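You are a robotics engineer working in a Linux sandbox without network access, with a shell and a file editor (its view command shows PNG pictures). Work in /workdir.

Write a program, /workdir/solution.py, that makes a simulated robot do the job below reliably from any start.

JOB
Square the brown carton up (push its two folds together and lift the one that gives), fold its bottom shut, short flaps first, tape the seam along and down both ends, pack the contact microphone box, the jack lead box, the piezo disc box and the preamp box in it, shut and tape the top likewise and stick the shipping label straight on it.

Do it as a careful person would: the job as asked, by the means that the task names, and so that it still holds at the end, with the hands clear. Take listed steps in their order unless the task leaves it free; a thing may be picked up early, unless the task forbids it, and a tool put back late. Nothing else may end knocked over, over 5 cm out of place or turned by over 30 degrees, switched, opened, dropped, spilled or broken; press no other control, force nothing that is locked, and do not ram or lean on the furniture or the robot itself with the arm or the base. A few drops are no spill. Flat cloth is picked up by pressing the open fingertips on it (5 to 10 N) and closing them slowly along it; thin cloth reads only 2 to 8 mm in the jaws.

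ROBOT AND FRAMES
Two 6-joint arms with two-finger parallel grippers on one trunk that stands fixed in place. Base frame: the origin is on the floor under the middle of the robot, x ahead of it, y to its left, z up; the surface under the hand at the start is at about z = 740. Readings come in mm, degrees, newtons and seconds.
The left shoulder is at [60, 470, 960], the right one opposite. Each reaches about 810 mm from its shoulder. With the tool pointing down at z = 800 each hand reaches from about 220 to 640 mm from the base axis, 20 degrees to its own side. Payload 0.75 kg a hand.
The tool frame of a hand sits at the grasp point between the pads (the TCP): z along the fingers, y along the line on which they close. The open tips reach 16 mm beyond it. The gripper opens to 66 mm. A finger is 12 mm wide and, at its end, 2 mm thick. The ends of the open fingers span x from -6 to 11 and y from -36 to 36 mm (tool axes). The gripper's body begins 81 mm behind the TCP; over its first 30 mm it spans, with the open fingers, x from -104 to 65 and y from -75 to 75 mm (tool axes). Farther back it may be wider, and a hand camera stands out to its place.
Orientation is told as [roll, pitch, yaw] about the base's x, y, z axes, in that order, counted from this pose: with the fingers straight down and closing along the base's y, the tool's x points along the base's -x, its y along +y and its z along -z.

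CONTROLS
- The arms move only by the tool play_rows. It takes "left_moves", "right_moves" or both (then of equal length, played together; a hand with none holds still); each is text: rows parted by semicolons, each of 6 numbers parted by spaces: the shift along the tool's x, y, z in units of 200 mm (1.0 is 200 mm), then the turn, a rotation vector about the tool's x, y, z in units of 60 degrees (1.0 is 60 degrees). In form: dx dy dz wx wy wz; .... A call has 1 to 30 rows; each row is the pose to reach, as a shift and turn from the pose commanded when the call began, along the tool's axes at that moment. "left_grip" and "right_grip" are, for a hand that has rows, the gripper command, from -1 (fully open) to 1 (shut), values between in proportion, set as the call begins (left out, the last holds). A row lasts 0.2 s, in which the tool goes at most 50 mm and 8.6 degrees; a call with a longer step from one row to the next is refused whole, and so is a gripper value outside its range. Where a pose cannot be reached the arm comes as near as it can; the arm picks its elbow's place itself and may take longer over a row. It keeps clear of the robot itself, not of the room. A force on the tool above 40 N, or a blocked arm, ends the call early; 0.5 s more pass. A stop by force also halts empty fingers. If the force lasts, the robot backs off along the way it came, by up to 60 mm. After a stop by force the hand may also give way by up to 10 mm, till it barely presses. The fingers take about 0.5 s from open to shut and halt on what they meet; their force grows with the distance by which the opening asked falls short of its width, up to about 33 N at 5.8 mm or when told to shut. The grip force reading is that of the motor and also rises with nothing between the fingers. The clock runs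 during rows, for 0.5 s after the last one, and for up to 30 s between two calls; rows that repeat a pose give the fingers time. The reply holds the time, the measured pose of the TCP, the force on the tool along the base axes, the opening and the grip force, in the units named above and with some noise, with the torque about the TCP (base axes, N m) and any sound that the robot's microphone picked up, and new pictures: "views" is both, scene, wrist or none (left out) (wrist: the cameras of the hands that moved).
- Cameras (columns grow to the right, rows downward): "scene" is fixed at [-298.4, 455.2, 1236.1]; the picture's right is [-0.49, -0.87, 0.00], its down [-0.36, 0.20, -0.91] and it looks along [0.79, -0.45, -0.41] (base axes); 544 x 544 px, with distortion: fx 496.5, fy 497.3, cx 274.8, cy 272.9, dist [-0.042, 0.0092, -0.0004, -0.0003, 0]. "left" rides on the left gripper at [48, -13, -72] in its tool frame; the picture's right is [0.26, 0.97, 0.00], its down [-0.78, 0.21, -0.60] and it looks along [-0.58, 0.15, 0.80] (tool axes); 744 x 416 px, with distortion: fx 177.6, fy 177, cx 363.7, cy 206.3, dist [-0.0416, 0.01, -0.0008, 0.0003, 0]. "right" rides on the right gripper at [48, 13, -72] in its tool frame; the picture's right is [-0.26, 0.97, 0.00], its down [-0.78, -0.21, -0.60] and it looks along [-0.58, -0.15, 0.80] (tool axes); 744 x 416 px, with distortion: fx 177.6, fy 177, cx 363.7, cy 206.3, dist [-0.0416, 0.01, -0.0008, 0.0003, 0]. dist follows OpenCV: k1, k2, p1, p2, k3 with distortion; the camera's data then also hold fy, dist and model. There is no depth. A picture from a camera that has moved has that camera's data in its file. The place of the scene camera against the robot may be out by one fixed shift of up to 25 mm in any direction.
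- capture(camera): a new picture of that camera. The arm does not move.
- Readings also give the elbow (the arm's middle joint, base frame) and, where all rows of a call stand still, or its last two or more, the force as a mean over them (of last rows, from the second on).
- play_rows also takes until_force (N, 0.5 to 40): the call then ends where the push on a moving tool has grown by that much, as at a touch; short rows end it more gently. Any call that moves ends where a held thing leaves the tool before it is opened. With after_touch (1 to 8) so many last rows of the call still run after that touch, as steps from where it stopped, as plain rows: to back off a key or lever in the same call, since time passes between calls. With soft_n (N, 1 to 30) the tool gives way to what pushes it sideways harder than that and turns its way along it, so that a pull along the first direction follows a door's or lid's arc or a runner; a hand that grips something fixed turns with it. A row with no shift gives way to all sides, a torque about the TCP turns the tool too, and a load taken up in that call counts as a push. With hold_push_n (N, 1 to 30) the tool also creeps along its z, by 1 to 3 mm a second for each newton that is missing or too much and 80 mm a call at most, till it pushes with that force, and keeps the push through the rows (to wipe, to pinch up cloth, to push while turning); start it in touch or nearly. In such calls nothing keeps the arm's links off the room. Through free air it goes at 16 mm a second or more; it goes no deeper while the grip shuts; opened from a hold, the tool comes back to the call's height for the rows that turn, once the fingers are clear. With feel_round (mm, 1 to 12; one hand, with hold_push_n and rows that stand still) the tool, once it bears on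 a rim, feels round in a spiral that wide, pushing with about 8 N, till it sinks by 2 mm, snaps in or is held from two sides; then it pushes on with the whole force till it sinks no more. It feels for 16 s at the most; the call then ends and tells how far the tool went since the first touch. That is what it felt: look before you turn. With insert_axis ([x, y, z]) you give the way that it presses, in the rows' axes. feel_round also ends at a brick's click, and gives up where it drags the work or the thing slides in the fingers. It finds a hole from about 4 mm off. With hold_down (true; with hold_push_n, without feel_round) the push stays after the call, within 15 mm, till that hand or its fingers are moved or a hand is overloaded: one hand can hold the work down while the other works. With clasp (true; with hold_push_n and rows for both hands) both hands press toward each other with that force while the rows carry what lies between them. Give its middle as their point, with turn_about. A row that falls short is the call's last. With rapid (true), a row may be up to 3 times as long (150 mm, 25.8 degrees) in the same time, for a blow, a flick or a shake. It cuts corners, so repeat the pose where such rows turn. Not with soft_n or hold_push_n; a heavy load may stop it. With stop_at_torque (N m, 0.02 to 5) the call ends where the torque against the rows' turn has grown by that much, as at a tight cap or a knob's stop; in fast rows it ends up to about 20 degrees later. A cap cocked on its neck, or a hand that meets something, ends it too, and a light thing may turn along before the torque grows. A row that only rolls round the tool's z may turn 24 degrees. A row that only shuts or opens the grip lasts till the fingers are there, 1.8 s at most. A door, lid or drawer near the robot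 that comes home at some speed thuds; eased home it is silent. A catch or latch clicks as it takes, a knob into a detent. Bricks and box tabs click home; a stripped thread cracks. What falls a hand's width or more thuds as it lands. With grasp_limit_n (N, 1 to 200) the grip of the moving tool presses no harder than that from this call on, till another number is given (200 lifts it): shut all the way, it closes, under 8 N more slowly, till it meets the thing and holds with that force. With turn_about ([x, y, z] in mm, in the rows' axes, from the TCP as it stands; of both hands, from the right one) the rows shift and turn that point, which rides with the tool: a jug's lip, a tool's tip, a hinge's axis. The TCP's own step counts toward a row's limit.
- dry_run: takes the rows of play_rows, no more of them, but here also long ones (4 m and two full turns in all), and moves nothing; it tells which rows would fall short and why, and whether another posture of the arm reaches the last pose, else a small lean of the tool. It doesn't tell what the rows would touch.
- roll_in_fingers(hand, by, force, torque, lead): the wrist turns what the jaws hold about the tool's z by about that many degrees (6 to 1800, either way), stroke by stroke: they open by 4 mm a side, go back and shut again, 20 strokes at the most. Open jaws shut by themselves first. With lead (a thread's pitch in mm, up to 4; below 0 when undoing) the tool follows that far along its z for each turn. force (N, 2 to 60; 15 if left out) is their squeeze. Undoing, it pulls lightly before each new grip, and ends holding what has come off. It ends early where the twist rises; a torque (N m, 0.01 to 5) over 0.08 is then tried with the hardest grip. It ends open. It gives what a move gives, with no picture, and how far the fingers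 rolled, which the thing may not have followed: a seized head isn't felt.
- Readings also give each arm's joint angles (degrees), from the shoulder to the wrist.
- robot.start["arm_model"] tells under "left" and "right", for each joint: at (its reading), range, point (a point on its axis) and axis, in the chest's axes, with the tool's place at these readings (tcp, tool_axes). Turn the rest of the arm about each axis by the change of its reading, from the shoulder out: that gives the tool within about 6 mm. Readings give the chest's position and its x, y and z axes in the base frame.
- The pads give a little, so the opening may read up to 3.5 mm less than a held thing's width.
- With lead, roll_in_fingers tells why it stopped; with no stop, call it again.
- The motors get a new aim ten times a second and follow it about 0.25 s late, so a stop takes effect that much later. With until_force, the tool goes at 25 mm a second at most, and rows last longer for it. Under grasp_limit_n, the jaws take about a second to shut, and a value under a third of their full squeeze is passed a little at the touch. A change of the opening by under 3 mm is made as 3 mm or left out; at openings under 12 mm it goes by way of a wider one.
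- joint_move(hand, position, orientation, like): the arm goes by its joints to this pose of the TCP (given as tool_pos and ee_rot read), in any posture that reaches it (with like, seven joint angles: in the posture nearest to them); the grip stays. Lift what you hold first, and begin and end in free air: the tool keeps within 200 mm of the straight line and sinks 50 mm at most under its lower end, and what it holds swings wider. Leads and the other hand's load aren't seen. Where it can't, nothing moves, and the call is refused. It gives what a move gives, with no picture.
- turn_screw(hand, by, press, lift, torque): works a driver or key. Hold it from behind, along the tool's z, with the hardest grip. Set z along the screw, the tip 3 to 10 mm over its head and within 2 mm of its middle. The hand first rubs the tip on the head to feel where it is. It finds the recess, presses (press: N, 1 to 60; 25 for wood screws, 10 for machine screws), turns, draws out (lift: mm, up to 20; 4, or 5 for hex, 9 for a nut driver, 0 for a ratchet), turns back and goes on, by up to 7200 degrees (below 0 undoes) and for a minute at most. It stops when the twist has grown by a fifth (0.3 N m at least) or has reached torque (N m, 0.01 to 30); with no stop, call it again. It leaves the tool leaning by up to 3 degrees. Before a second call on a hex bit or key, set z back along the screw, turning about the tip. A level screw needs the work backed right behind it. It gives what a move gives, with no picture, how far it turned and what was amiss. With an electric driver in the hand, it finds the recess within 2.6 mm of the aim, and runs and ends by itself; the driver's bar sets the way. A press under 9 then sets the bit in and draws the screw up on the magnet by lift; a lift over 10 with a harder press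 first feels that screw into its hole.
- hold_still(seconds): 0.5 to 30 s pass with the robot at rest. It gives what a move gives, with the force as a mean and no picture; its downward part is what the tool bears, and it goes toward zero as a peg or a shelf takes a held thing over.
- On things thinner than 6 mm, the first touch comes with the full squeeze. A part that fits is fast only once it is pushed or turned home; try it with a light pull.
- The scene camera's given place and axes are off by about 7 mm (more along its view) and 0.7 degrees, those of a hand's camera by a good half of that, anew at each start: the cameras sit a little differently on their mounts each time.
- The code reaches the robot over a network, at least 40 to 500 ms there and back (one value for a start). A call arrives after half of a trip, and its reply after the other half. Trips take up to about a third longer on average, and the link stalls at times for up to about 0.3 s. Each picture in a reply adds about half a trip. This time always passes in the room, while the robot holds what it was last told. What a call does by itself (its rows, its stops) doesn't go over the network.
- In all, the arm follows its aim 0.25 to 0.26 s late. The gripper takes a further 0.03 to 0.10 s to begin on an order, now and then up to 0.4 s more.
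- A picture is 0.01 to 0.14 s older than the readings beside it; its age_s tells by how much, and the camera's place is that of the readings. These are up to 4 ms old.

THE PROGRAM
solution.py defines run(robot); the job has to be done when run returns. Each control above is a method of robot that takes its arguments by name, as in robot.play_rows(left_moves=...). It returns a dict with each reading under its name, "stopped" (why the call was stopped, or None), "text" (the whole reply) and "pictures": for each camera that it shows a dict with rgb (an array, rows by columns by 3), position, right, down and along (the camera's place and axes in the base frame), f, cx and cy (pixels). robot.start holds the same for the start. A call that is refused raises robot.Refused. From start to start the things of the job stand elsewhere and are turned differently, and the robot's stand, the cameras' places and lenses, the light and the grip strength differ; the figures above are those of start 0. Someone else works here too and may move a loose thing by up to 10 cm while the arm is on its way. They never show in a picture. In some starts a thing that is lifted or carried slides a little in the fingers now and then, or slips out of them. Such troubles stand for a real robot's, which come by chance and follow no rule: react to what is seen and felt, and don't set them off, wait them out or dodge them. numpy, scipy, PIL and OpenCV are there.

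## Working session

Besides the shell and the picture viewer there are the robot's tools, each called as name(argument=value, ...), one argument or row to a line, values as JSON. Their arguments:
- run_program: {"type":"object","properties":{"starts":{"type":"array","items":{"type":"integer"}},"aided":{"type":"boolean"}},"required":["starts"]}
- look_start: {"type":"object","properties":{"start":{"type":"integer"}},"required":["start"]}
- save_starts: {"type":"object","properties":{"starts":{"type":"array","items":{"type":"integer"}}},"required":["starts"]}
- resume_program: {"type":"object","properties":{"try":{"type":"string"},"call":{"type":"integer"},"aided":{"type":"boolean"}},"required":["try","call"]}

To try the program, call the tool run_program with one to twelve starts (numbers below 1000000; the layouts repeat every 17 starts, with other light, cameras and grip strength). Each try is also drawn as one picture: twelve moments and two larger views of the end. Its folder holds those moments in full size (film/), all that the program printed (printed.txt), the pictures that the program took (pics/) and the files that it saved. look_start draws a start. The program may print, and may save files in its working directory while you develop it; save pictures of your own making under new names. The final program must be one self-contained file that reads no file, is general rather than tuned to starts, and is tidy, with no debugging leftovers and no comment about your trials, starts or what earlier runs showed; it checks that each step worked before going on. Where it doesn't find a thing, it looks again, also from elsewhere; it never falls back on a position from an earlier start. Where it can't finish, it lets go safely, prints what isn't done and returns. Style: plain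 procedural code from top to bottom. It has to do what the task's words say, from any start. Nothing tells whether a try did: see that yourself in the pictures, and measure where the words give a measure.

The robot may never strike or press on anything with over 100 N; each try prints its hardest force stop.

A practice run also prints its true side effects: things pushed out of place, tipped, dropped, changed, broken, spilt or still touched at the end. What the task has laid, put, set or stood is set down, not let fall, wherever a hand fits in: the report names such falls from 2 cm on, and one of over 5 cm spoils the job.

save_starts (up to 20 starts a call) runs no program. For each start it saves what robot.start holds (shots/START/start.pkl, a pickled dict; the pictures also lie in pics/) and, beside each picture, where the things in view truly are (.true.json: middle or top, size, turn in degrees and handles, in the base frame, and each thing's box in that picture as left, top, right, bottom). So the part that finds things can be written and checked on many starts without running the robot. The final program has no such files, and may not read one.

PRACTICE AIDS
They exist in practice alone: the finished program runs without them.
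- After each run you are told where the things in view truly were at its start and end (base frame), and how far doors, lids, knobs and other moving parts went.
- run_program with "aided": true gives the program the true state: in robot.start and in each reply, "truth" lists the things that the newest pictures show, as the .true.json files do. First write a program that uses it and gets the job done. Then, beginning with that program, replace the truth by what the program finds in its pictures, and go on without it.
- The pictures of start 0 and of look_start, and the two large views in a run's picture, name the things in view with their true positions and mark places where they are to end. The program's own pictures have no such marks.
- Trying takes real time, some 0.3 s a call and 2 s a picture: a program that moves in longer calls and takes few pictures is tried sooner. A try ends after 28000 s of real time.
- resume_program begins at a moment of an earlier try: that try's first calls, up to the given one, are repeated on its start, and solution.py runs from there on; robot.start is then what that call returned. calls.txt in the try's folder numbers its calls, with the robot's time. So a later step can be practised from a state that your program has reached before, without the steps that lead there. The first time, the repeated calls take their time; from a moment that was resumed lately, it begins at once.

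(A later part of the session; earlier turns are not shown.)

```bash
cd /workdir && cat src/dbg.py dev/fm.py dev/mock.py; ls dev; cat l.sh
```

```text
# ---------------------------------------------------------------- dev only
import json, pickle, glob, os, time


def log(s):
    with open("log.txt", "a") as f:
        f.write(s + "\n")


def after_call(rows):
    rep = S["last"]
    extra = [l for l in rep["text"].split("\n") if not l.startswith(("time_s", "left_", "right_", "chest", "truth", "picture", "scene", "heard: rip", "heard: snap")) and "joints allow" not in l]
    extra = [l for l in extra if l and not l.startswith("stops so far")]
    if extra:
        log("   !! %.1f " % rep["time_s"] + " / ".join(extra)[:130])


def show(tag="", hands=HANDS):
    r = S["last"]
    s = "%s t=%.1f" % (tag, r["time_s"])
    for h in hands:
        p = where(h)[0]
        s += " | %s %s off %s F %s w %.1f" % (h[0], np.round(p).astype(int).tolist(), np.round(p - aim(h)[0]).astype(int).tolist(), np.round(r[h + "_ft_force"]).astype(int).tolist(), r[h + "_grip_width"])
    log(s.replace(", ", ","))


def keep_shot(camera, r):
    S.setdefault("shots", []).append(dict(cam=camera, pic=r["pictures"][camera], motors={h: motors(h) for h in HANDS}, width={h: opening(h) for h in HANDS}, truth=r.get("truth"), t=S["last"]["time_s"], world={k: dict(v) for k, v in WORLD.items()}))


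def overlay(view, names, zoom=1):
    im = np.clip(view["rgb"], 0, 255)
    im = np.where((view["free"] < 300)[..., None], 0.6 * im + V(60, 0, 60), im).astype(np.uint8)
    im = cv2.resize(im, None, fx=zoom, fy=zoom, interpolation=cv2.INTER_CUBIC)
    for name in names:
        ids, pixels, out, ends = contour(name, view)
        if len(ids):
            good = edges_near(name, view, pixels, out, 1, 2)[1].max(axis=1) > 0.15
            for p, e, g in zip(pixels, ends, good):
                cv2.circle(im, tuple(int(round(v)) for v in ((p + 0.5) * zoom - 0.5) * 16), 14 + 6 * zoom, ((0, 255, 0) if g else (255, 0, 0)) if e else ((0, 255, 255) if g else (0, 0, 255)), -1, cv2.LINE_AA, 4)
    return im


def sheet(images, cols, path):
    h, w = max(i.shape[0] for i in images), max(i.shape[1] for i in images)
    M = np.zeros((h * -(-len(images) // cols), w * min(cols, len(images)), 3), np.uint8)
    for k, im in enumerate(images):
        M[h * (k // cols):h * (k // cols) + im.shape[0], w * (k % cols):w * (k % cols) + im.shape[1]] = im
    cv2.imwrite(path, M[..., ::-1])


TRUE_NAMES = {"gun": "red tape gun", "label": "shipping label"}


def true_carton(T):
    W = {k.replace("brown carton", "").strip(): v for k, v in T.items() if k.startswith("brown carton")}
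    s = ""
    for a, b in (("", "back wall"), ("left wall", "right wall")):
        if a in W and b in W:
            s = "%s" % np.round((V(*W[a]["centre"]) + W[b]["centre"]) / 2).astype(int).tolist()
    if "" in W: s += " yaw %.0f tilt %.0f" % (W[""]["yaw"], W[""]["tilt"])
    if "left wall" in W and "right wall" in W: s += " phi %.0f" % bearing(V(*W["left wall"]["centre"]) - W["right wall"]["centre"])
    th = [W[k]["now"] for k in ("left wall", "right wall") if k in W]
    s += " th %s" % ("%.0f" % th[0] if th else "?")
    for end in ("bottom", "top"):
        s += " %s " % end[0] + "/".join("%.0f" % W[k]["now"] if k in W else "?" for k in ("%s %s flap" % (side, end) for side in ("back", "left", "front", "right")))
    return s.replace(", ", ",")


def truth_now(n):
    return {t["name"]: t for shot in S.get("shots", [])[-n:] for t in shot["truth"] or []}


def report(name, views, share, tries):
    T, t = truth_now(len(views)), WORLD[name]
    s = "  see#%d %s %.2f%s [%.0f,%.0f,%.0f] phi %.0f" % (len(S["shots"]), name[:6], share, "*" * (tries > 1), t["x"], t["y"], t["z"], t["phi"])
    if name == "carton":
        s += " th %.0f " % t["theta"] + "/".join("%.0f" % t["upper%d" % i] for i in range(4)) + " || " + true_carton(T)
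    elif TRUE_NAMES.get(name, name) in T:
        tr = T[TRUE_NAMES.get(name, name)]
        p, R = pose_of(t)
        s += " tilt %.0f || err %s yaw %.0f tilt %s" % (np.degrees(np.arccos(R[2, 2])), np.round(p + R @ V(45, 17.5, 0) * (name == "gun") - tr["centre"]).astype(int).tolist(), wrap(t["phi"] - tr["yaw"] - 90 * (name != "gun"), 180), tr["tilt"])
    log(s)
    if name == "carton" or share < 0.7 or S.get("draw"):
        sheet([overlay(v, [name]) for v in views[-3:]], 3, "see_%03d_%s.jpg" % (len(S["shots"]), name[:3]))


def true_roller(tag, top, u, cam="scene"):
    r = S["robot"].capture(camera=cam); T = {t["name"]: t for t in r.get("truth") or []}
    p, R = where("right"); C = np.column_stack([u, np.cross(u, EZ), EZ])
    s = "  %s read %s F %s w %.1f" % (tag, (C.T @ (p + R @ S["contact"]["right"] - top)).round().astype(int).tolist(), (C.T @ S["last"]["right_ft_force"]).round().astype(int).tolist(), opening("right"))
    if "red tape gun" in T:
        g, hd = V(*T["red tape gun"]["centre"]), V(*T["red tape gun"]["handles"][0])
        a = unit(g - hd); z = R @ S["grasp"]["right"][1][:, 2]; z = unit(z - a * (z @ a)); x = spin(-9.94 * z) @ a
        s += " true %s lean %.0f tip %.0f" % ((C.T @ (g + 141.5 * x - 50.5 * np.cross(z, x) - top)).round().astype(int).tolist(), np.degrees(np.arctan2(-x @ u, -x[2])), np.degrees(np.arcsin(z[2])))
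    for k, o in (("brown carton left wall", 106.75 * u), ("brown carton", -76.75 * C[:, 1])):
        if k in T: s += " c %s" % (C.T @ (T[k]["centre"] - o - top))[:2].round().astype(int).tolist(); break
    log(s.replace(", ", ",") + " " + S["heard"].replace("heard: ", "").replace("rip, ", "r").replace("rip", "r")[S.get("told", 0):]); S["told"] = len(S["heard"].replace("heard: ", "").replace("rip, ", "r").replace("rip", "r"))


def save_state(tag):
    state = {k: v for k, v in S.items() if k not in ("robot", "shots", "last")}; state["saved"] = S["last"]["time_s"]
    pickle.dump((state, WORLD), open("state_%s.pkl" % tag, "wb"))
    log("== %s t=%.1f" % (tag, S["last"]["time_s"]))


def load_state(robot, run, tag):
    state, world = pickle.load(open("/workdir/runs/%s/state_%s.pkl" % (run, tag), "rb"))
    S.update(state, robot=robot, last=robot.start, shots=[])
    assert abs(state.get("saved", robot.start["time_s"]) - robot.start["time_s"]) < 0.25, state["saved"]
    WORLD.update(world); S.setdefault("grasp", {}); WORLD["carton"].setdefault("sway", 0)
    if int(run[:3]) <= 60: S["props"][0] = (LEAFLET, S["props"][0][1] - 335 * EX, np.eye(3))
    if int(run[:3]) <= 60: WORLD["gun"].update(zip("xy", pose_of(WORLD["gun"])[0] - pose_of(WORLD["gun"])[1] @ V(80.5, 24.8, 0)))


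def dump_shots():
    shots = S.get("shots", [])
    for shot in shots:
        if shot["pic"] is not None and shot["pic"]["rgb"].ndim == 3:
            shot["pic"] = dict(shot["pic"], rgb=cv2.imencode(".png", shot["pic"]["rgb"])[1].ravel())
    pickle.dump(shots, open("shots.pkl", "wb"))


def guarded(job):
    import traceback
    try:
        job()
    except Exception:
        log(" | ".join(l.strip() for l in traceback.format_exc().splitlines()[-12:] if "~~" not in l and "^^" not in l and "File" not in l)[-400:])
    dump_shots()




def why(paths, width, *but):
    names = ["table", "slab", "baseL", "baseR"] + ["prop%d" % i for i in range(len(S["props"]))]
    names += ["%s%d" % (n[:6], i) for n in WORLD if n not in but for i in range(len(parts_of(n, WORLD[n])))]
    solids, out = planes(FIXTURES + things_about(*but)), []
    for h, path in paths.items():
        plan = trace(h, path)
        if not plan:
            out.append("%s unreachable" % h); continue
        g, k, b = min((gaps(balls(h, q, width)[i:i + 1], solids).min(), k, i) for k, q in enumerate(plan) for i in range(2 * len(FINGER_BALLS), len(balls(h, q, width))))
        ball = balls(h, plan[k], width)[b:b + 1]
        out.append("%s %.0f %s step %d/%d ball %d at %s" % (h[0], g, names[gaps(ball, solids).argmin()], k, len(plan), b - 2 * len(FINGER_BALLS), ball[0, :3].round().astype(int).tolist()))
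    log("  room " + " | ".join(out))


def peek(tag, cams=("scene", "right")):
    views = [snap(c) for c in cams]
    show(tag); log("     " + true_carton(truth_now(len(cams))))
    S.setdefault("peeks", []).append(np.hstack([cv2.resize(np.clip(v["rgb"], 0, 255).astype(np.uint8)[(slice(150, 400), slice(100, 400)) if v["camera"] == "scene" else (slice(0, 416), slice(122, 622))], (360, 300)) for v in views]))
    cv2.putText(S["peeks"][-1], tag, (3, 14), 0, 0.5, (255, 255, 0), 1)
    sheet(S["peeks"][-12:], 4 // len(cams), "peek.jpg")


def ends_peek():
    top, u, v = carton_top()
    turn_to({"right": (top - 108 * u - 40 * EZ, 200, 75, 35), "left": (top + 108 * u - 40 * EZ, 200, 0, 40)})
    ims = []
    for h, s in (("right", -1), ("left", 1)):
        view = snap(h)
        a, z = np.meshgrid(np.arange(-90, 90, 0.5), np.arange(10, -110, -0.5))
        ims.append(np.clip(sample(view["rgb"], project(view, top + s * 108.5 * u + a[..., None] * v * -s + z[..., None] * EZ)) * 1.3, 0, 255).astype(np.uint8))
        a, b = np.meshgrid(np.arange(-125, 125, 0.7), np.arange(84, -84, -0.7))
        ims.append(np.clip(sample(view["rgb"], project(view, top + 2 * EZ - a[..., None] * u + b[..., None] * v)), 0, 255).astype(np.uint8))
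    S.setdefault("ends", []).extend(ims)
    sheet(S["ends"], 4, "ends.jpg")


def true_label():
    T = {t["name"]: t for c in ("scene", "left") for t in S["robot"].capture(camera=c).get("truth") or []}
    if "shipping label" in T and "brown carton left wall" in T:
        t = T["shipping label"]; top, u, v = carton_top()
        u = heading(wrap(T["brown carton"]["yaw"] - bearing(u), 180) + bearing(u)) if "brown carton" in T else u
        d = V(*t["centre"]) - T["brown carton left wall"]["centre"] + 106.75 * u
        log("   label along %.0f across %.0f yaw %.0f tilt %s z %s" % (d @ u, d @ np.cross(u, EZ), wrap(t["yaw"] + 90 - bearing(u), 180), t["tilt"], t["foot_top_z"]))
def run(robot):
    begin(robot)
    def job():
        calibrate(); survey()
        c = WORLD["carton"]
        spread_tube(19); c["theta"] = 20
        stand_up(); twist_square(141); crease_short_flaps((*BENCH, 135)); shut_long_flaps(5); c["phi"] = 139
        rest = take_gun(); tape_seam(); return_gun(rest)
        log("-- flip"); turn_over(); spread_long_flaps((*BENCH, 135))
        swing({"left": parked("left")}); turn_to({"right": (middle_of("carton") + 40 * EZ, 330, 0, 45)})
        for name in BOXES: pick_box(name); put_box(name)
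        log("-- top"); crease_short_flaps((*BENCH, 135)); shut_long_flaps(5); c["phi"] = 139
        rest = take_gun(); tape_seam(); return_gun(rest)
    guarded(job)
"""Kinematic dry run of solution.py: python3 mock.py START"""
import sys, os, pickle, glob, json, numpy as np
os.makedirs("/tmp/mock", exist_ok=True); os.chdir("/tmp/mock")
for f in glob.glob("*"):
    if os.path.isfile(f): os.remove(f)
exec(open("/workdir/solution.py").read())
def to_rpy(R): return Rotation.from_matrix(R @ DOWNWARD).as_euler("xyz", degrees=True)
def true_things(s):
    T = {}
    for c in ("scene", "left", "right"):
        for t in json.load(open(f"/workdir/shots/{s}/pics/000_{c}.true.json"))["things"]: T[t["name"]] = t
    return T
class Mock:
    class Refused(Exception): pass
    def __init__(s, start):
        st = pickle.load(open("/workdir/shots/%s/start.pkl" % start, "rb"))
        s.q = {h: np.array(st[h + "_joint angles"], float)[[0, 1, 3, 4, 5, 6]] for h in HANDS}
        s.t, s.w, s.calls = 0, {h: 66.0 for h in HANDS}, 0
        s.cmd = {h: fk(h, s.q[h]) for h in HANDS}
        s.start = dict(s.rep(), truth=list(true_things(start).values())); del s.start["pictures"]
    def rep(s):
        r = dict(time_s=s.t, stopped=None, text="", truth=[], pictures={c: None for c in HANDS + ("scene",)})
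        for h in HANDS:
            p, R = fk(h, s.q[h])
            r.update({h + "_tool_pos": p.tolist(), h + "_ee_rot": to_rpy(R).tolist(), h + "_joint angles": np.insert(s.q[h], 2, 0).tolist(),
                      h + "_ft_force": [0, 0, 0], h + "_wrist_torque": [0, 0, 0], h + "_grip_width": s.w[h], h + "_gripper_force": 0})
        return r
    def joint_move(s, hand, **k): s.cmd[hand] = fk(hand, s.q[hand]); return s.rep()
    def play_rows(s, **k):
        s.calls += 1
        rows = {h: np.array([[float(v) for v in r.split()] for r in k[h + "_moves"].split(";")]) for h in HANDS if h + "_moves" in k}
        worst = 1e9; base = dict(s.cmd); n = len(next(iter(rows.values()))); assert n <= 30
        for h in HANDS:
            if h + "_grip" in k: assert h in rows; s.w[h] = max(3, 33 * (1 - k[h + "_grip"]))
        for i in range(n):
            for h, R in rows.items():
                p0, R0 = base[h]
                pose = (p0 + R0 @ R[i, :3] * 200, R0 @ spin(R[i, 3:] * 60))
                mm, deg = norm(pose[0] - s.cmd[h][0]), angle_between(pose[1], s.cmd[h][1])
                if mm > 50 or deg > 8.6: print("call", s.calls, h, "row", i, "too long", round(mm), round(deg, 1))
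                s.cmd[h] = pose
                q = min((s.q[h] + wrap(b - s.q[h]) for b in branches(h, pose)), key=lambda b: np.abs(b - s.q[h]).sum(), default=None)
                if q is None: print("call", s.calls, h, "row", i, "out of reach")
                else: s.q[h] = q
            worst = min(worst, apart(*(balls(h, s.q[h], s.w[h]) for h in HANDS)))
        if worst < 5: print("call", s.calls, "hands within %.0f" % worst, [f.name + str(f.lineno) for f in __import__("traceback").extract_stack()[-8:-4]])
        s.t += 0.2 * n + 0.6
        return s.rep()
    def hold_still(s, seconds): s.t += seconds; return s.rep()
    def capture(s, camera): return dict(s.rep(), truth=[])
def snap(camera): return dict(camera=camera)
def calibrate():
    T = {t["name"]: t for t in S["robot"].start["truth"]}; S["T"] = T
    X, Y = T["brown carton front top flap"]["centre"][:2]; X -= 86
    WORLD["carton"] = dict(x=X, y=Y - 75, z=0, phi=90, theta=2, tilt=0, lower=0, sway=0, upper0=0, upper1=0, upper2=0, upper3=0)
    swing({h: parked(h) for h in HANDS})
    S["props"] = [None, (LEAFLET, V(X, Y - 75, TABLE), np.eye(3))]
def locate(name, views, spreads, radius=0):
    t, T = WORLD[name], S["T"]
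    if "base" not in t and name not in S.setdefault("mocked", ["carton"]):
        S["mocked"].append(name)
        tr = T.get(TRUE_NAMES.get(name, name)); c = WORLD["carton"]
        if tr is None: tr = dict(centre=[c["x"] + 10, c["y"] + (-275 if name == "gun" else 400), 769], yaw=6)
        t.update(zip("xyz", tr["centre"]), phi=wrap(tr["yaw"] + 90 * (name != "gun"), 180))
        if name == "gun": t.update(zip("xyz", V(*tr["centre"]) - about_z(tr["yaw"]) @ V(45, 17.5, 0)))
    return True
def holds(h, width): return True
_survey = survey
def survey():
    S["props"][0] = S["props"][1]; _survey()
if __name__ == "__main__":
    for start in sys.argv[1:]:
        robot = Mock(start); t0 = time.time()
        log("#### %s" % start); run(robot)
        print("mock", start, "ok:", robot.calls, "calls, t=%.0f, cpu %.1f" % (robot.t, time.time() - t0))
a1.py
a10.py
a11.py
a12.py
a13.py
a14.py
a15.py
a16.py
a17.py
a2.py
a3.py
a4.py
a5.py
a6.py
a7.py
a8.py
a9.py
b1.py
b2.py
b3.py
b4.py
b5.py
b6.py
b7.py
b8.py
base.py
c1.py
c2.py
c3.py
dbg.py
e1.py
e10.py
e11.py
e12.py
e13.py
e14.py
e15.py
e16.py
e17.py
e18.py
e19.py
e2.py
e20.py
e21.py
e22.py
e23.py
e24.py
e25.py
e26.py
e27.py
e28.py
e29.py
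e3.py
e30.py
e31.py
e32.py
e33.py
e33a.py
e34.py
e35.py
e36.py
e37.py
e38.py
e4.py
e5.py
e6.py
e7.py
e8.py
e9.py
f1.py
f2.py
f3.py
f4.py
f5.py
f6.py
f7.py
f8.py
f9.py
fm.py
fm2.py
kin.py
lib.py
mock.py
mont.py
rep.py
vis.py
#!/bin/bash
# newest log (or run $1), with the call number of each saved state
d=${1:+$(ls -d /workdir/runs/$1*/)}; d=${d:-$(ls -d /workdir/runs/*/ | tail -1)}; echo $d
python3 - $d <<'PY'
import sys,re
d=sys.argv[1]; calls=[l.split() for l in open(d+"calls.txt") if l[0].isdigit() and "capture" not in l]
for l in open(d+"log.txt"):
    m=re.match(r"== \S+ t=([\d.]+)",l)
    print(l.rstrip()[:200]+(" call %s"%min(calls,key=lambda c:abs(float(c[1])-float(m[1])))[0] if m else ""))
PY
```

```bash
cd /workdir && ./l.sh 073; ./l.sh 066 | head -40; cat dev/f2.py; cat dev/f8.py; cat dev/f9.py
```

```text
/workdir/runs/073_start0/
  see#2 gun 0.86 [398,-286,770] phi 7 tilt 0 || err [-1, -1, 1] yaw -1 tilt 0
gun t=735.1 | r [400,-287,769] off [2,-1,1] F [-3,-1,2] w 21.7
== gun t=738.2 call 393
  see#4 gun 0.71 [-1,-1,-2] phi 1 tilt 86 || err [-3, -2, -1] yaw 35 tilt 87
grasp [-1.   0.7 -0.6] [156.3  31.  100.4]
  see#6 carton 0.78 [387,-32,790] phi 137 th 88 89/92/90/92 || [388,-32,790] yaw -43 tilt 90 phi 137 th 92 b 90/?/?/90 t 90/90/90/90
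  -142 -52 -40 read [-140,0,-50] F [6,-7,-1] w 21.7 true [-140,3,-50] lean -40 tip -0 c [-1,0]
  -130 -52 -40 read [-130,0,-54] F [-9,11,-9] w 21.7 true [-131,3,-55] lean -40 tip 0 c [-1,0]
  -120 -52 -40 read [-118,-3,-51] F [-14,9,-8] w 21.9 true [-122,1,-54] lean -39 tip -1 c [-1,0] r
  -120 -32 -38 read [-112,-2,-31] F [-14,8,-10] w 22.6 true [-122,2,-41] lean -34 tip -1 c [0,0] snap, r
  -120 -12 -30 read [-108,0,-10] F [-12,8,-9] w 22.9 true [-122,1,-20] lean -25 tip 1 c [0,0] r
  -120  -6 -26 read [-107,2,-3] F [-8,8,-8] w 22.9 true [-123,2,-13] lean -21 tip 2 c [0,0] r
  -116   9 -21 read [-110,3,9] F [-7,10,-6] w 22.0 true [-116,6,6] lean -19 tip -1 c [0,0]
  -114  10 -21 read [-110,2,10] F [-7,10,-6] w 21.9 true [-116,6,7] lean -18 tip -1 c [0,0]
  -110  11 -21 read [-109,1,10] F [-8,11,-5] w 21.9 true [-116,4,8] lean -18 tip -1 c [0,0]
  -108  12 -21 read [-95,3,14] F [-3,10,-5] w 21.8 true [-99,6,12] lean -20 tip -1 c [0,0]
  -104  13 -21 read [-92,2,14] F [-6,11,-5] w 21.7 true [-96,4,11] lean -20 tip -0 c [0,0]
  -102  14 -21 read [-89,2,15] F [-6,11,-5] w 21.7 true [-90,4,13] lean -21 tip -0 c [0,0]
   -94  14 -20 read [-85,-1,12] F [-4,10,-2] w 21.7 true [-86,3,12] lean -20 tip -0 c [0,0]
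   -80  14 -18 read [-79,-3,11] F [-4,8,2] w 21.7 true [-75,1,12] lean -19 tip -0 c [0,0] r
   -55  14 -16 read [-54,-2,10] F [-4,7,3] w 21.7 true [-49,2,13] lean -18 tip -0 c [0,0] r
   -30  14 -15 read [-30,-1,10] F [-3,7,1] w 21.7 true [-24,1,12] lean -17 tip 0 c [0,0] r
behind t=795.6 | l [420,24,856] off [0,-5,4] F [1,-1,27] w 65.7
  see#8 carton 0.81 [387,-32,790] phi 138 th 88 89/92/90/92 || [388,-32,790] yaw -43 tilt 90 phi 137 th 92 b ?/?/90/? t 90/91/90/90
     5  14 -12 read [7,-2,10] F [-4,7,2] w 21.7 true [12,1,12] lean -14 tip -0 c [0,2] r
    40  14  -5 read [40,-3,10] F [-1,-2,6] w 21.7 true [48,0,13] lean -7 tip 0 c [0,2] r
    70  14  12 read [68,1,12] F [-4,-3,10] w 21.7 true [73,3,13] lean 12 tip -0 c [0,2] r
  see#10 carton 0.82 [387,-32,790] phi 137 th 88 89/92/90/92 || [388,-32,790] yaw -43 tilt 90 th 92 b ?/?/90/? t 90/91/90/?
    92  14  28 read [80,0,11] F [-6,-6,4] w 21.7 true [79,2,14] lean 31 tip 1 c [0,1]
   108  13  40 read [106,-1,12] F [-6,-7,0] w 21.7 true [106,1,13] lean 41 tip -0 c [0,1] r
   118   4  48 read [118,-5,-8] F [-9,-8,-4] w 21.7 true [118,-3,-8] lean 46 tip 0 c [0,1]
   120 -10  55 read [109,-2,-20] F [-5,-8,-2] w 22.2 true [119,2,-28] lean 49 tip -1 c [0,1] r
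   120 -30  59 read [108,-1,-37] F [-5,-8,0] w 22.6 true [119,-3,-49] lean 53 tip 1 c [0,1] rsnap, r
   120 -52  59 read [107,-1,-54] F [7,0,0] w 22.6 true [119,-3,-66] lean 53 tip 1 c [0,1] snap, rsnap, r
   120 -52  50 read [105,-1,-50] F [12,11,-9] w 22.6 true [120,-5,-61] lean 46 tip 1 c [0,1]
   120 -52  42 read [106,-4,-50] F [10,10,-6] w 22.6 true [121,-7,-59] lean 37 tip 1 c [0,1]
   123 -52  35 read [113,-3,-51] F [10,9,-6] w 22.6 true [131,-8,-58] lean 29 tip 1 c [0,1]
   126 -52  28 read [120,-3,-50] F [11,10,-4] w 22.6 true [136,-8,-54] lean 22 tip 2 c [0,1]
   150 -42  28 read [159,-1,-45] F [-8,-9,-4] w 22.6 true [176,-6,-48] lean 20 tip 1 c [0,1]
   150  39  15 read [155,0,38] F [5,7,-6] w 22.1 true [168,1,38] lean 10 tip -0 c [0,1] snap
taped False
== taped t=830.7 call 473
gun down t=848.8 | r [401,-285,769] off [2,1,2] F [-4,-4,5] w 21.7
/workdir/runs/066_start0/
  see#2 gun 0.78 [1,-0,0] phi 0 tilt 88 || err [-3, -2, -1] yaw 36 tilt 88
grasp [ 2.6  0.3 -1.2] [157.1  32.9 103.4]
  see#4 carton 0.92 [389,-27,863] phi 139 th 90 92/92/88/92 || [389,-24,864] yaw -41 tilt 90 phi 139 th 92 b 90/90/90/? t 3/-1/?/?
  -142 -52 -40 read [-143,-3,-54] F [4,-5,-2] w 21.8 true [-143,2,-52] lean -40 tip 0 c [2,1]
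  -130 -52 -40 read [-130,0,-55] F [-9,11,-6] w 21.8 true [-132,5,-56] lean -40 tip -0 c [2,1]
  -120 -52 -40 read [-117,-1,-52] F [-13,10,-6] w 21.8 true [-120,2,-52] lean -39 tip -1 c [2,1]
  -120 -30 -38 read [-115,0,-27] F [-6,3,-12] w 21.9 true [-120,5,-31] lean -36 tip -1 c [2,1] r
  -120  -8 -28 read [-115,2,-5] F [-9,11,-6] w 21.9 true [-120,7,-8] lean -26 tip -1 c [2,1]
  -118   8 -21 read [-110,1,8] F [-4,5,-6] w 21.9 true [-116,6,6] lean -20 tip -0 c [2,1]
  -116   9 -21 read [-110,0,9] F [-6,8,-6] w 21.9 true [-115,5,6] lean -20 tip -0 c [2,1]
  -112  10 -21 read [-108,1,11] F [-6,8,-5] w 21.9 true [-114,7,9] lean -20 tip -1 c [2,1]
  -110  11 -21 read [-97,3,16] F [-5,11,-4] w 21.9 true [-101,10,13] lean -21 tip -1 c [2,1]
   -98  14 -20 read [-93,2,14] F [-3,6,-1] w 21.8 true [-95,6,14] lean -20 tip -0 c [2,1] r
   -80  14 -18 read [-75,-2,12] F [-5,9,4] w 21.8 true [-75,1,14] lean -19 tip 0 c [2,1] r
   -55  14 -16 read [-55,-1,12] F [-4,8,6] w 21.8 true [-54,1,13] lean -16 tip 0 c [2,1] r
   -30  14 -15 read [-29,-1,11] F [-4,8,5] w 21.8 true [-28,1,14] lean -16 tip 0 c [2,1] r
behind t=281.5 | l [419,33,930] off [0,-2,5] F [3,-2,24] w 65.8
  see#6 carton 0.80 [385,-22,863] phi 139 th 90 92/92/88/92 || [389,-24,864] yaw -41 tilt 90 phi 139 th 92 b 90/90/90/? t 3/-1/4/?
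     5  14 -12 read [9,0,11] F [-2,7,5] w 21.8 true [11,3,14] lean -13 tip -0 c [-4,2] rr
    40  14  -5 read [40,-5,12] F [-2,-7,1] w 21.8 true [42,-5,13] lean -6 tip 1 c [-4,3] r
    70  14  12 read [69,2,12] F [-4,-5,4] w 21.9 true [71,3,14] lean 12 tip 0 c [-3,7] r
  see#8 carton 0.82 [389,-18,863] phi 139 th 90 92/92/88/92 || [393,-19,864] yaw -41 tilt 90 th 92 b 90/90/90/? t 8/-1/-1/1
    92  14  28 read [90,1,12] F [-6,-7,0] w 21.8 true [92,0,14] lean 28 tip 1 c [-4,5] r
   108  13  40 read [111,0,4] F [-10,-10,-6] w 21.8 true [114,-1,5] lean 38 tip 0 c [-4,5]
   118   4  48 read [115,2,-2] F [-9,-9,-5] w 21.8 true [116,1,0] lean 47 tip 0 c [-4,5]
   120 -12  55 read [115,2,-18] F [-10,-11,-5] w 21.8 true [117,0,-17] lean 53 tip 0 c [-4,5]
   120 -32  59 read [114,0,-38] F [-10,-10,-4] w 21.8 true [116,0,-37] lean 58 tip 0 c [-4,5]
   120 -52  59 read [114,0,-49] F [2,0,-1] w 21.8 true [117,-1,-49] lean 58 tip 0 c [-4,5]
   120 -52  50 read [114,-2,-50] F [14,13,-7] w 21.8 true [115,-2,-48] lean 51 tip 0 c [-4,5]
   120 -52  42 read [114,-1,-51] F [14,12,-6] w 21.8 true [115,-2,-49] lean 43 tip 0 c [-4,5]
   123 -52  35 read [118,0,-51] F [11,11,-5] w 21.8 true [119,-2,-50] lean 35 tip 0 c [-4,5] snap
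   150 -42  35 read [157,0,-40] F [-8,-9,-6] w 21.8 true [158,0,-39] lean 33 tip -0 c [-4,5]
   150  39  15 read [148,2,35] F [2,3,-8] w 21.8 true [151,1,38] lean 14 tip 1 c [-4,5]
== taped t=317.5 call 169
gun down t=334.7 | r [397,-285,769] off [3,3,3] F [-3,-3,4] w 21.8
  see#10 gun 0.85 [398,-286,770] phi 7 tilt 0 || err [-1, -1, 1] yaw -1 tilt 0
  see#13 carton 0.87 [387,-26,864] phi 139 th 92 89/87/86/91 || [388,-25,864] yaw -41 tilt 90 phi 139 th 92 b 90/90/90/90 t 2/-1/1/1
== bottom t=351.6 call 182
def run(robot):
    load_state(robot, "059_start0", "spread")
    def job():
        c = WORLD["carton"]
        stand_up(); assert c["tilt"]; find("carton", UPRIGHT); save_state("stood")
        twist_square(141); find("carton", UPRIGHT); save_state("square")
        crease_short_flaps((*BENCH, 135)); find("carton", UPRIGHT); save_state("creased")
        shut_long_flaps(); locate("carton", [snap(k) for k in ("left", "right", "scene")], UPRIGHT); save_state("shut")
    guarded(job)
def run(robot):
    load_state(robot, "071_start0", "shut")
    def job():
        rest = take_gun(); S["rest"] = rest; save_state("gun"); log("taped %s" % tape_seam(8)); save_state("taped")
        return_gun(rest); ends_peek()
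    guarded(job)
def run(robot):
    load_state(robot, "073_start0", "taped")
    def job():
        S["draw"] = True
        return_gun(S["rest"]); find("carton", SHUT); save_state("top")
        turn = pick_label(); S["turn"] = turn; save_state("label")
        lay_label(turn); press_label()
        find("label", FLAT); ends_peek()
    guarded(job)
```

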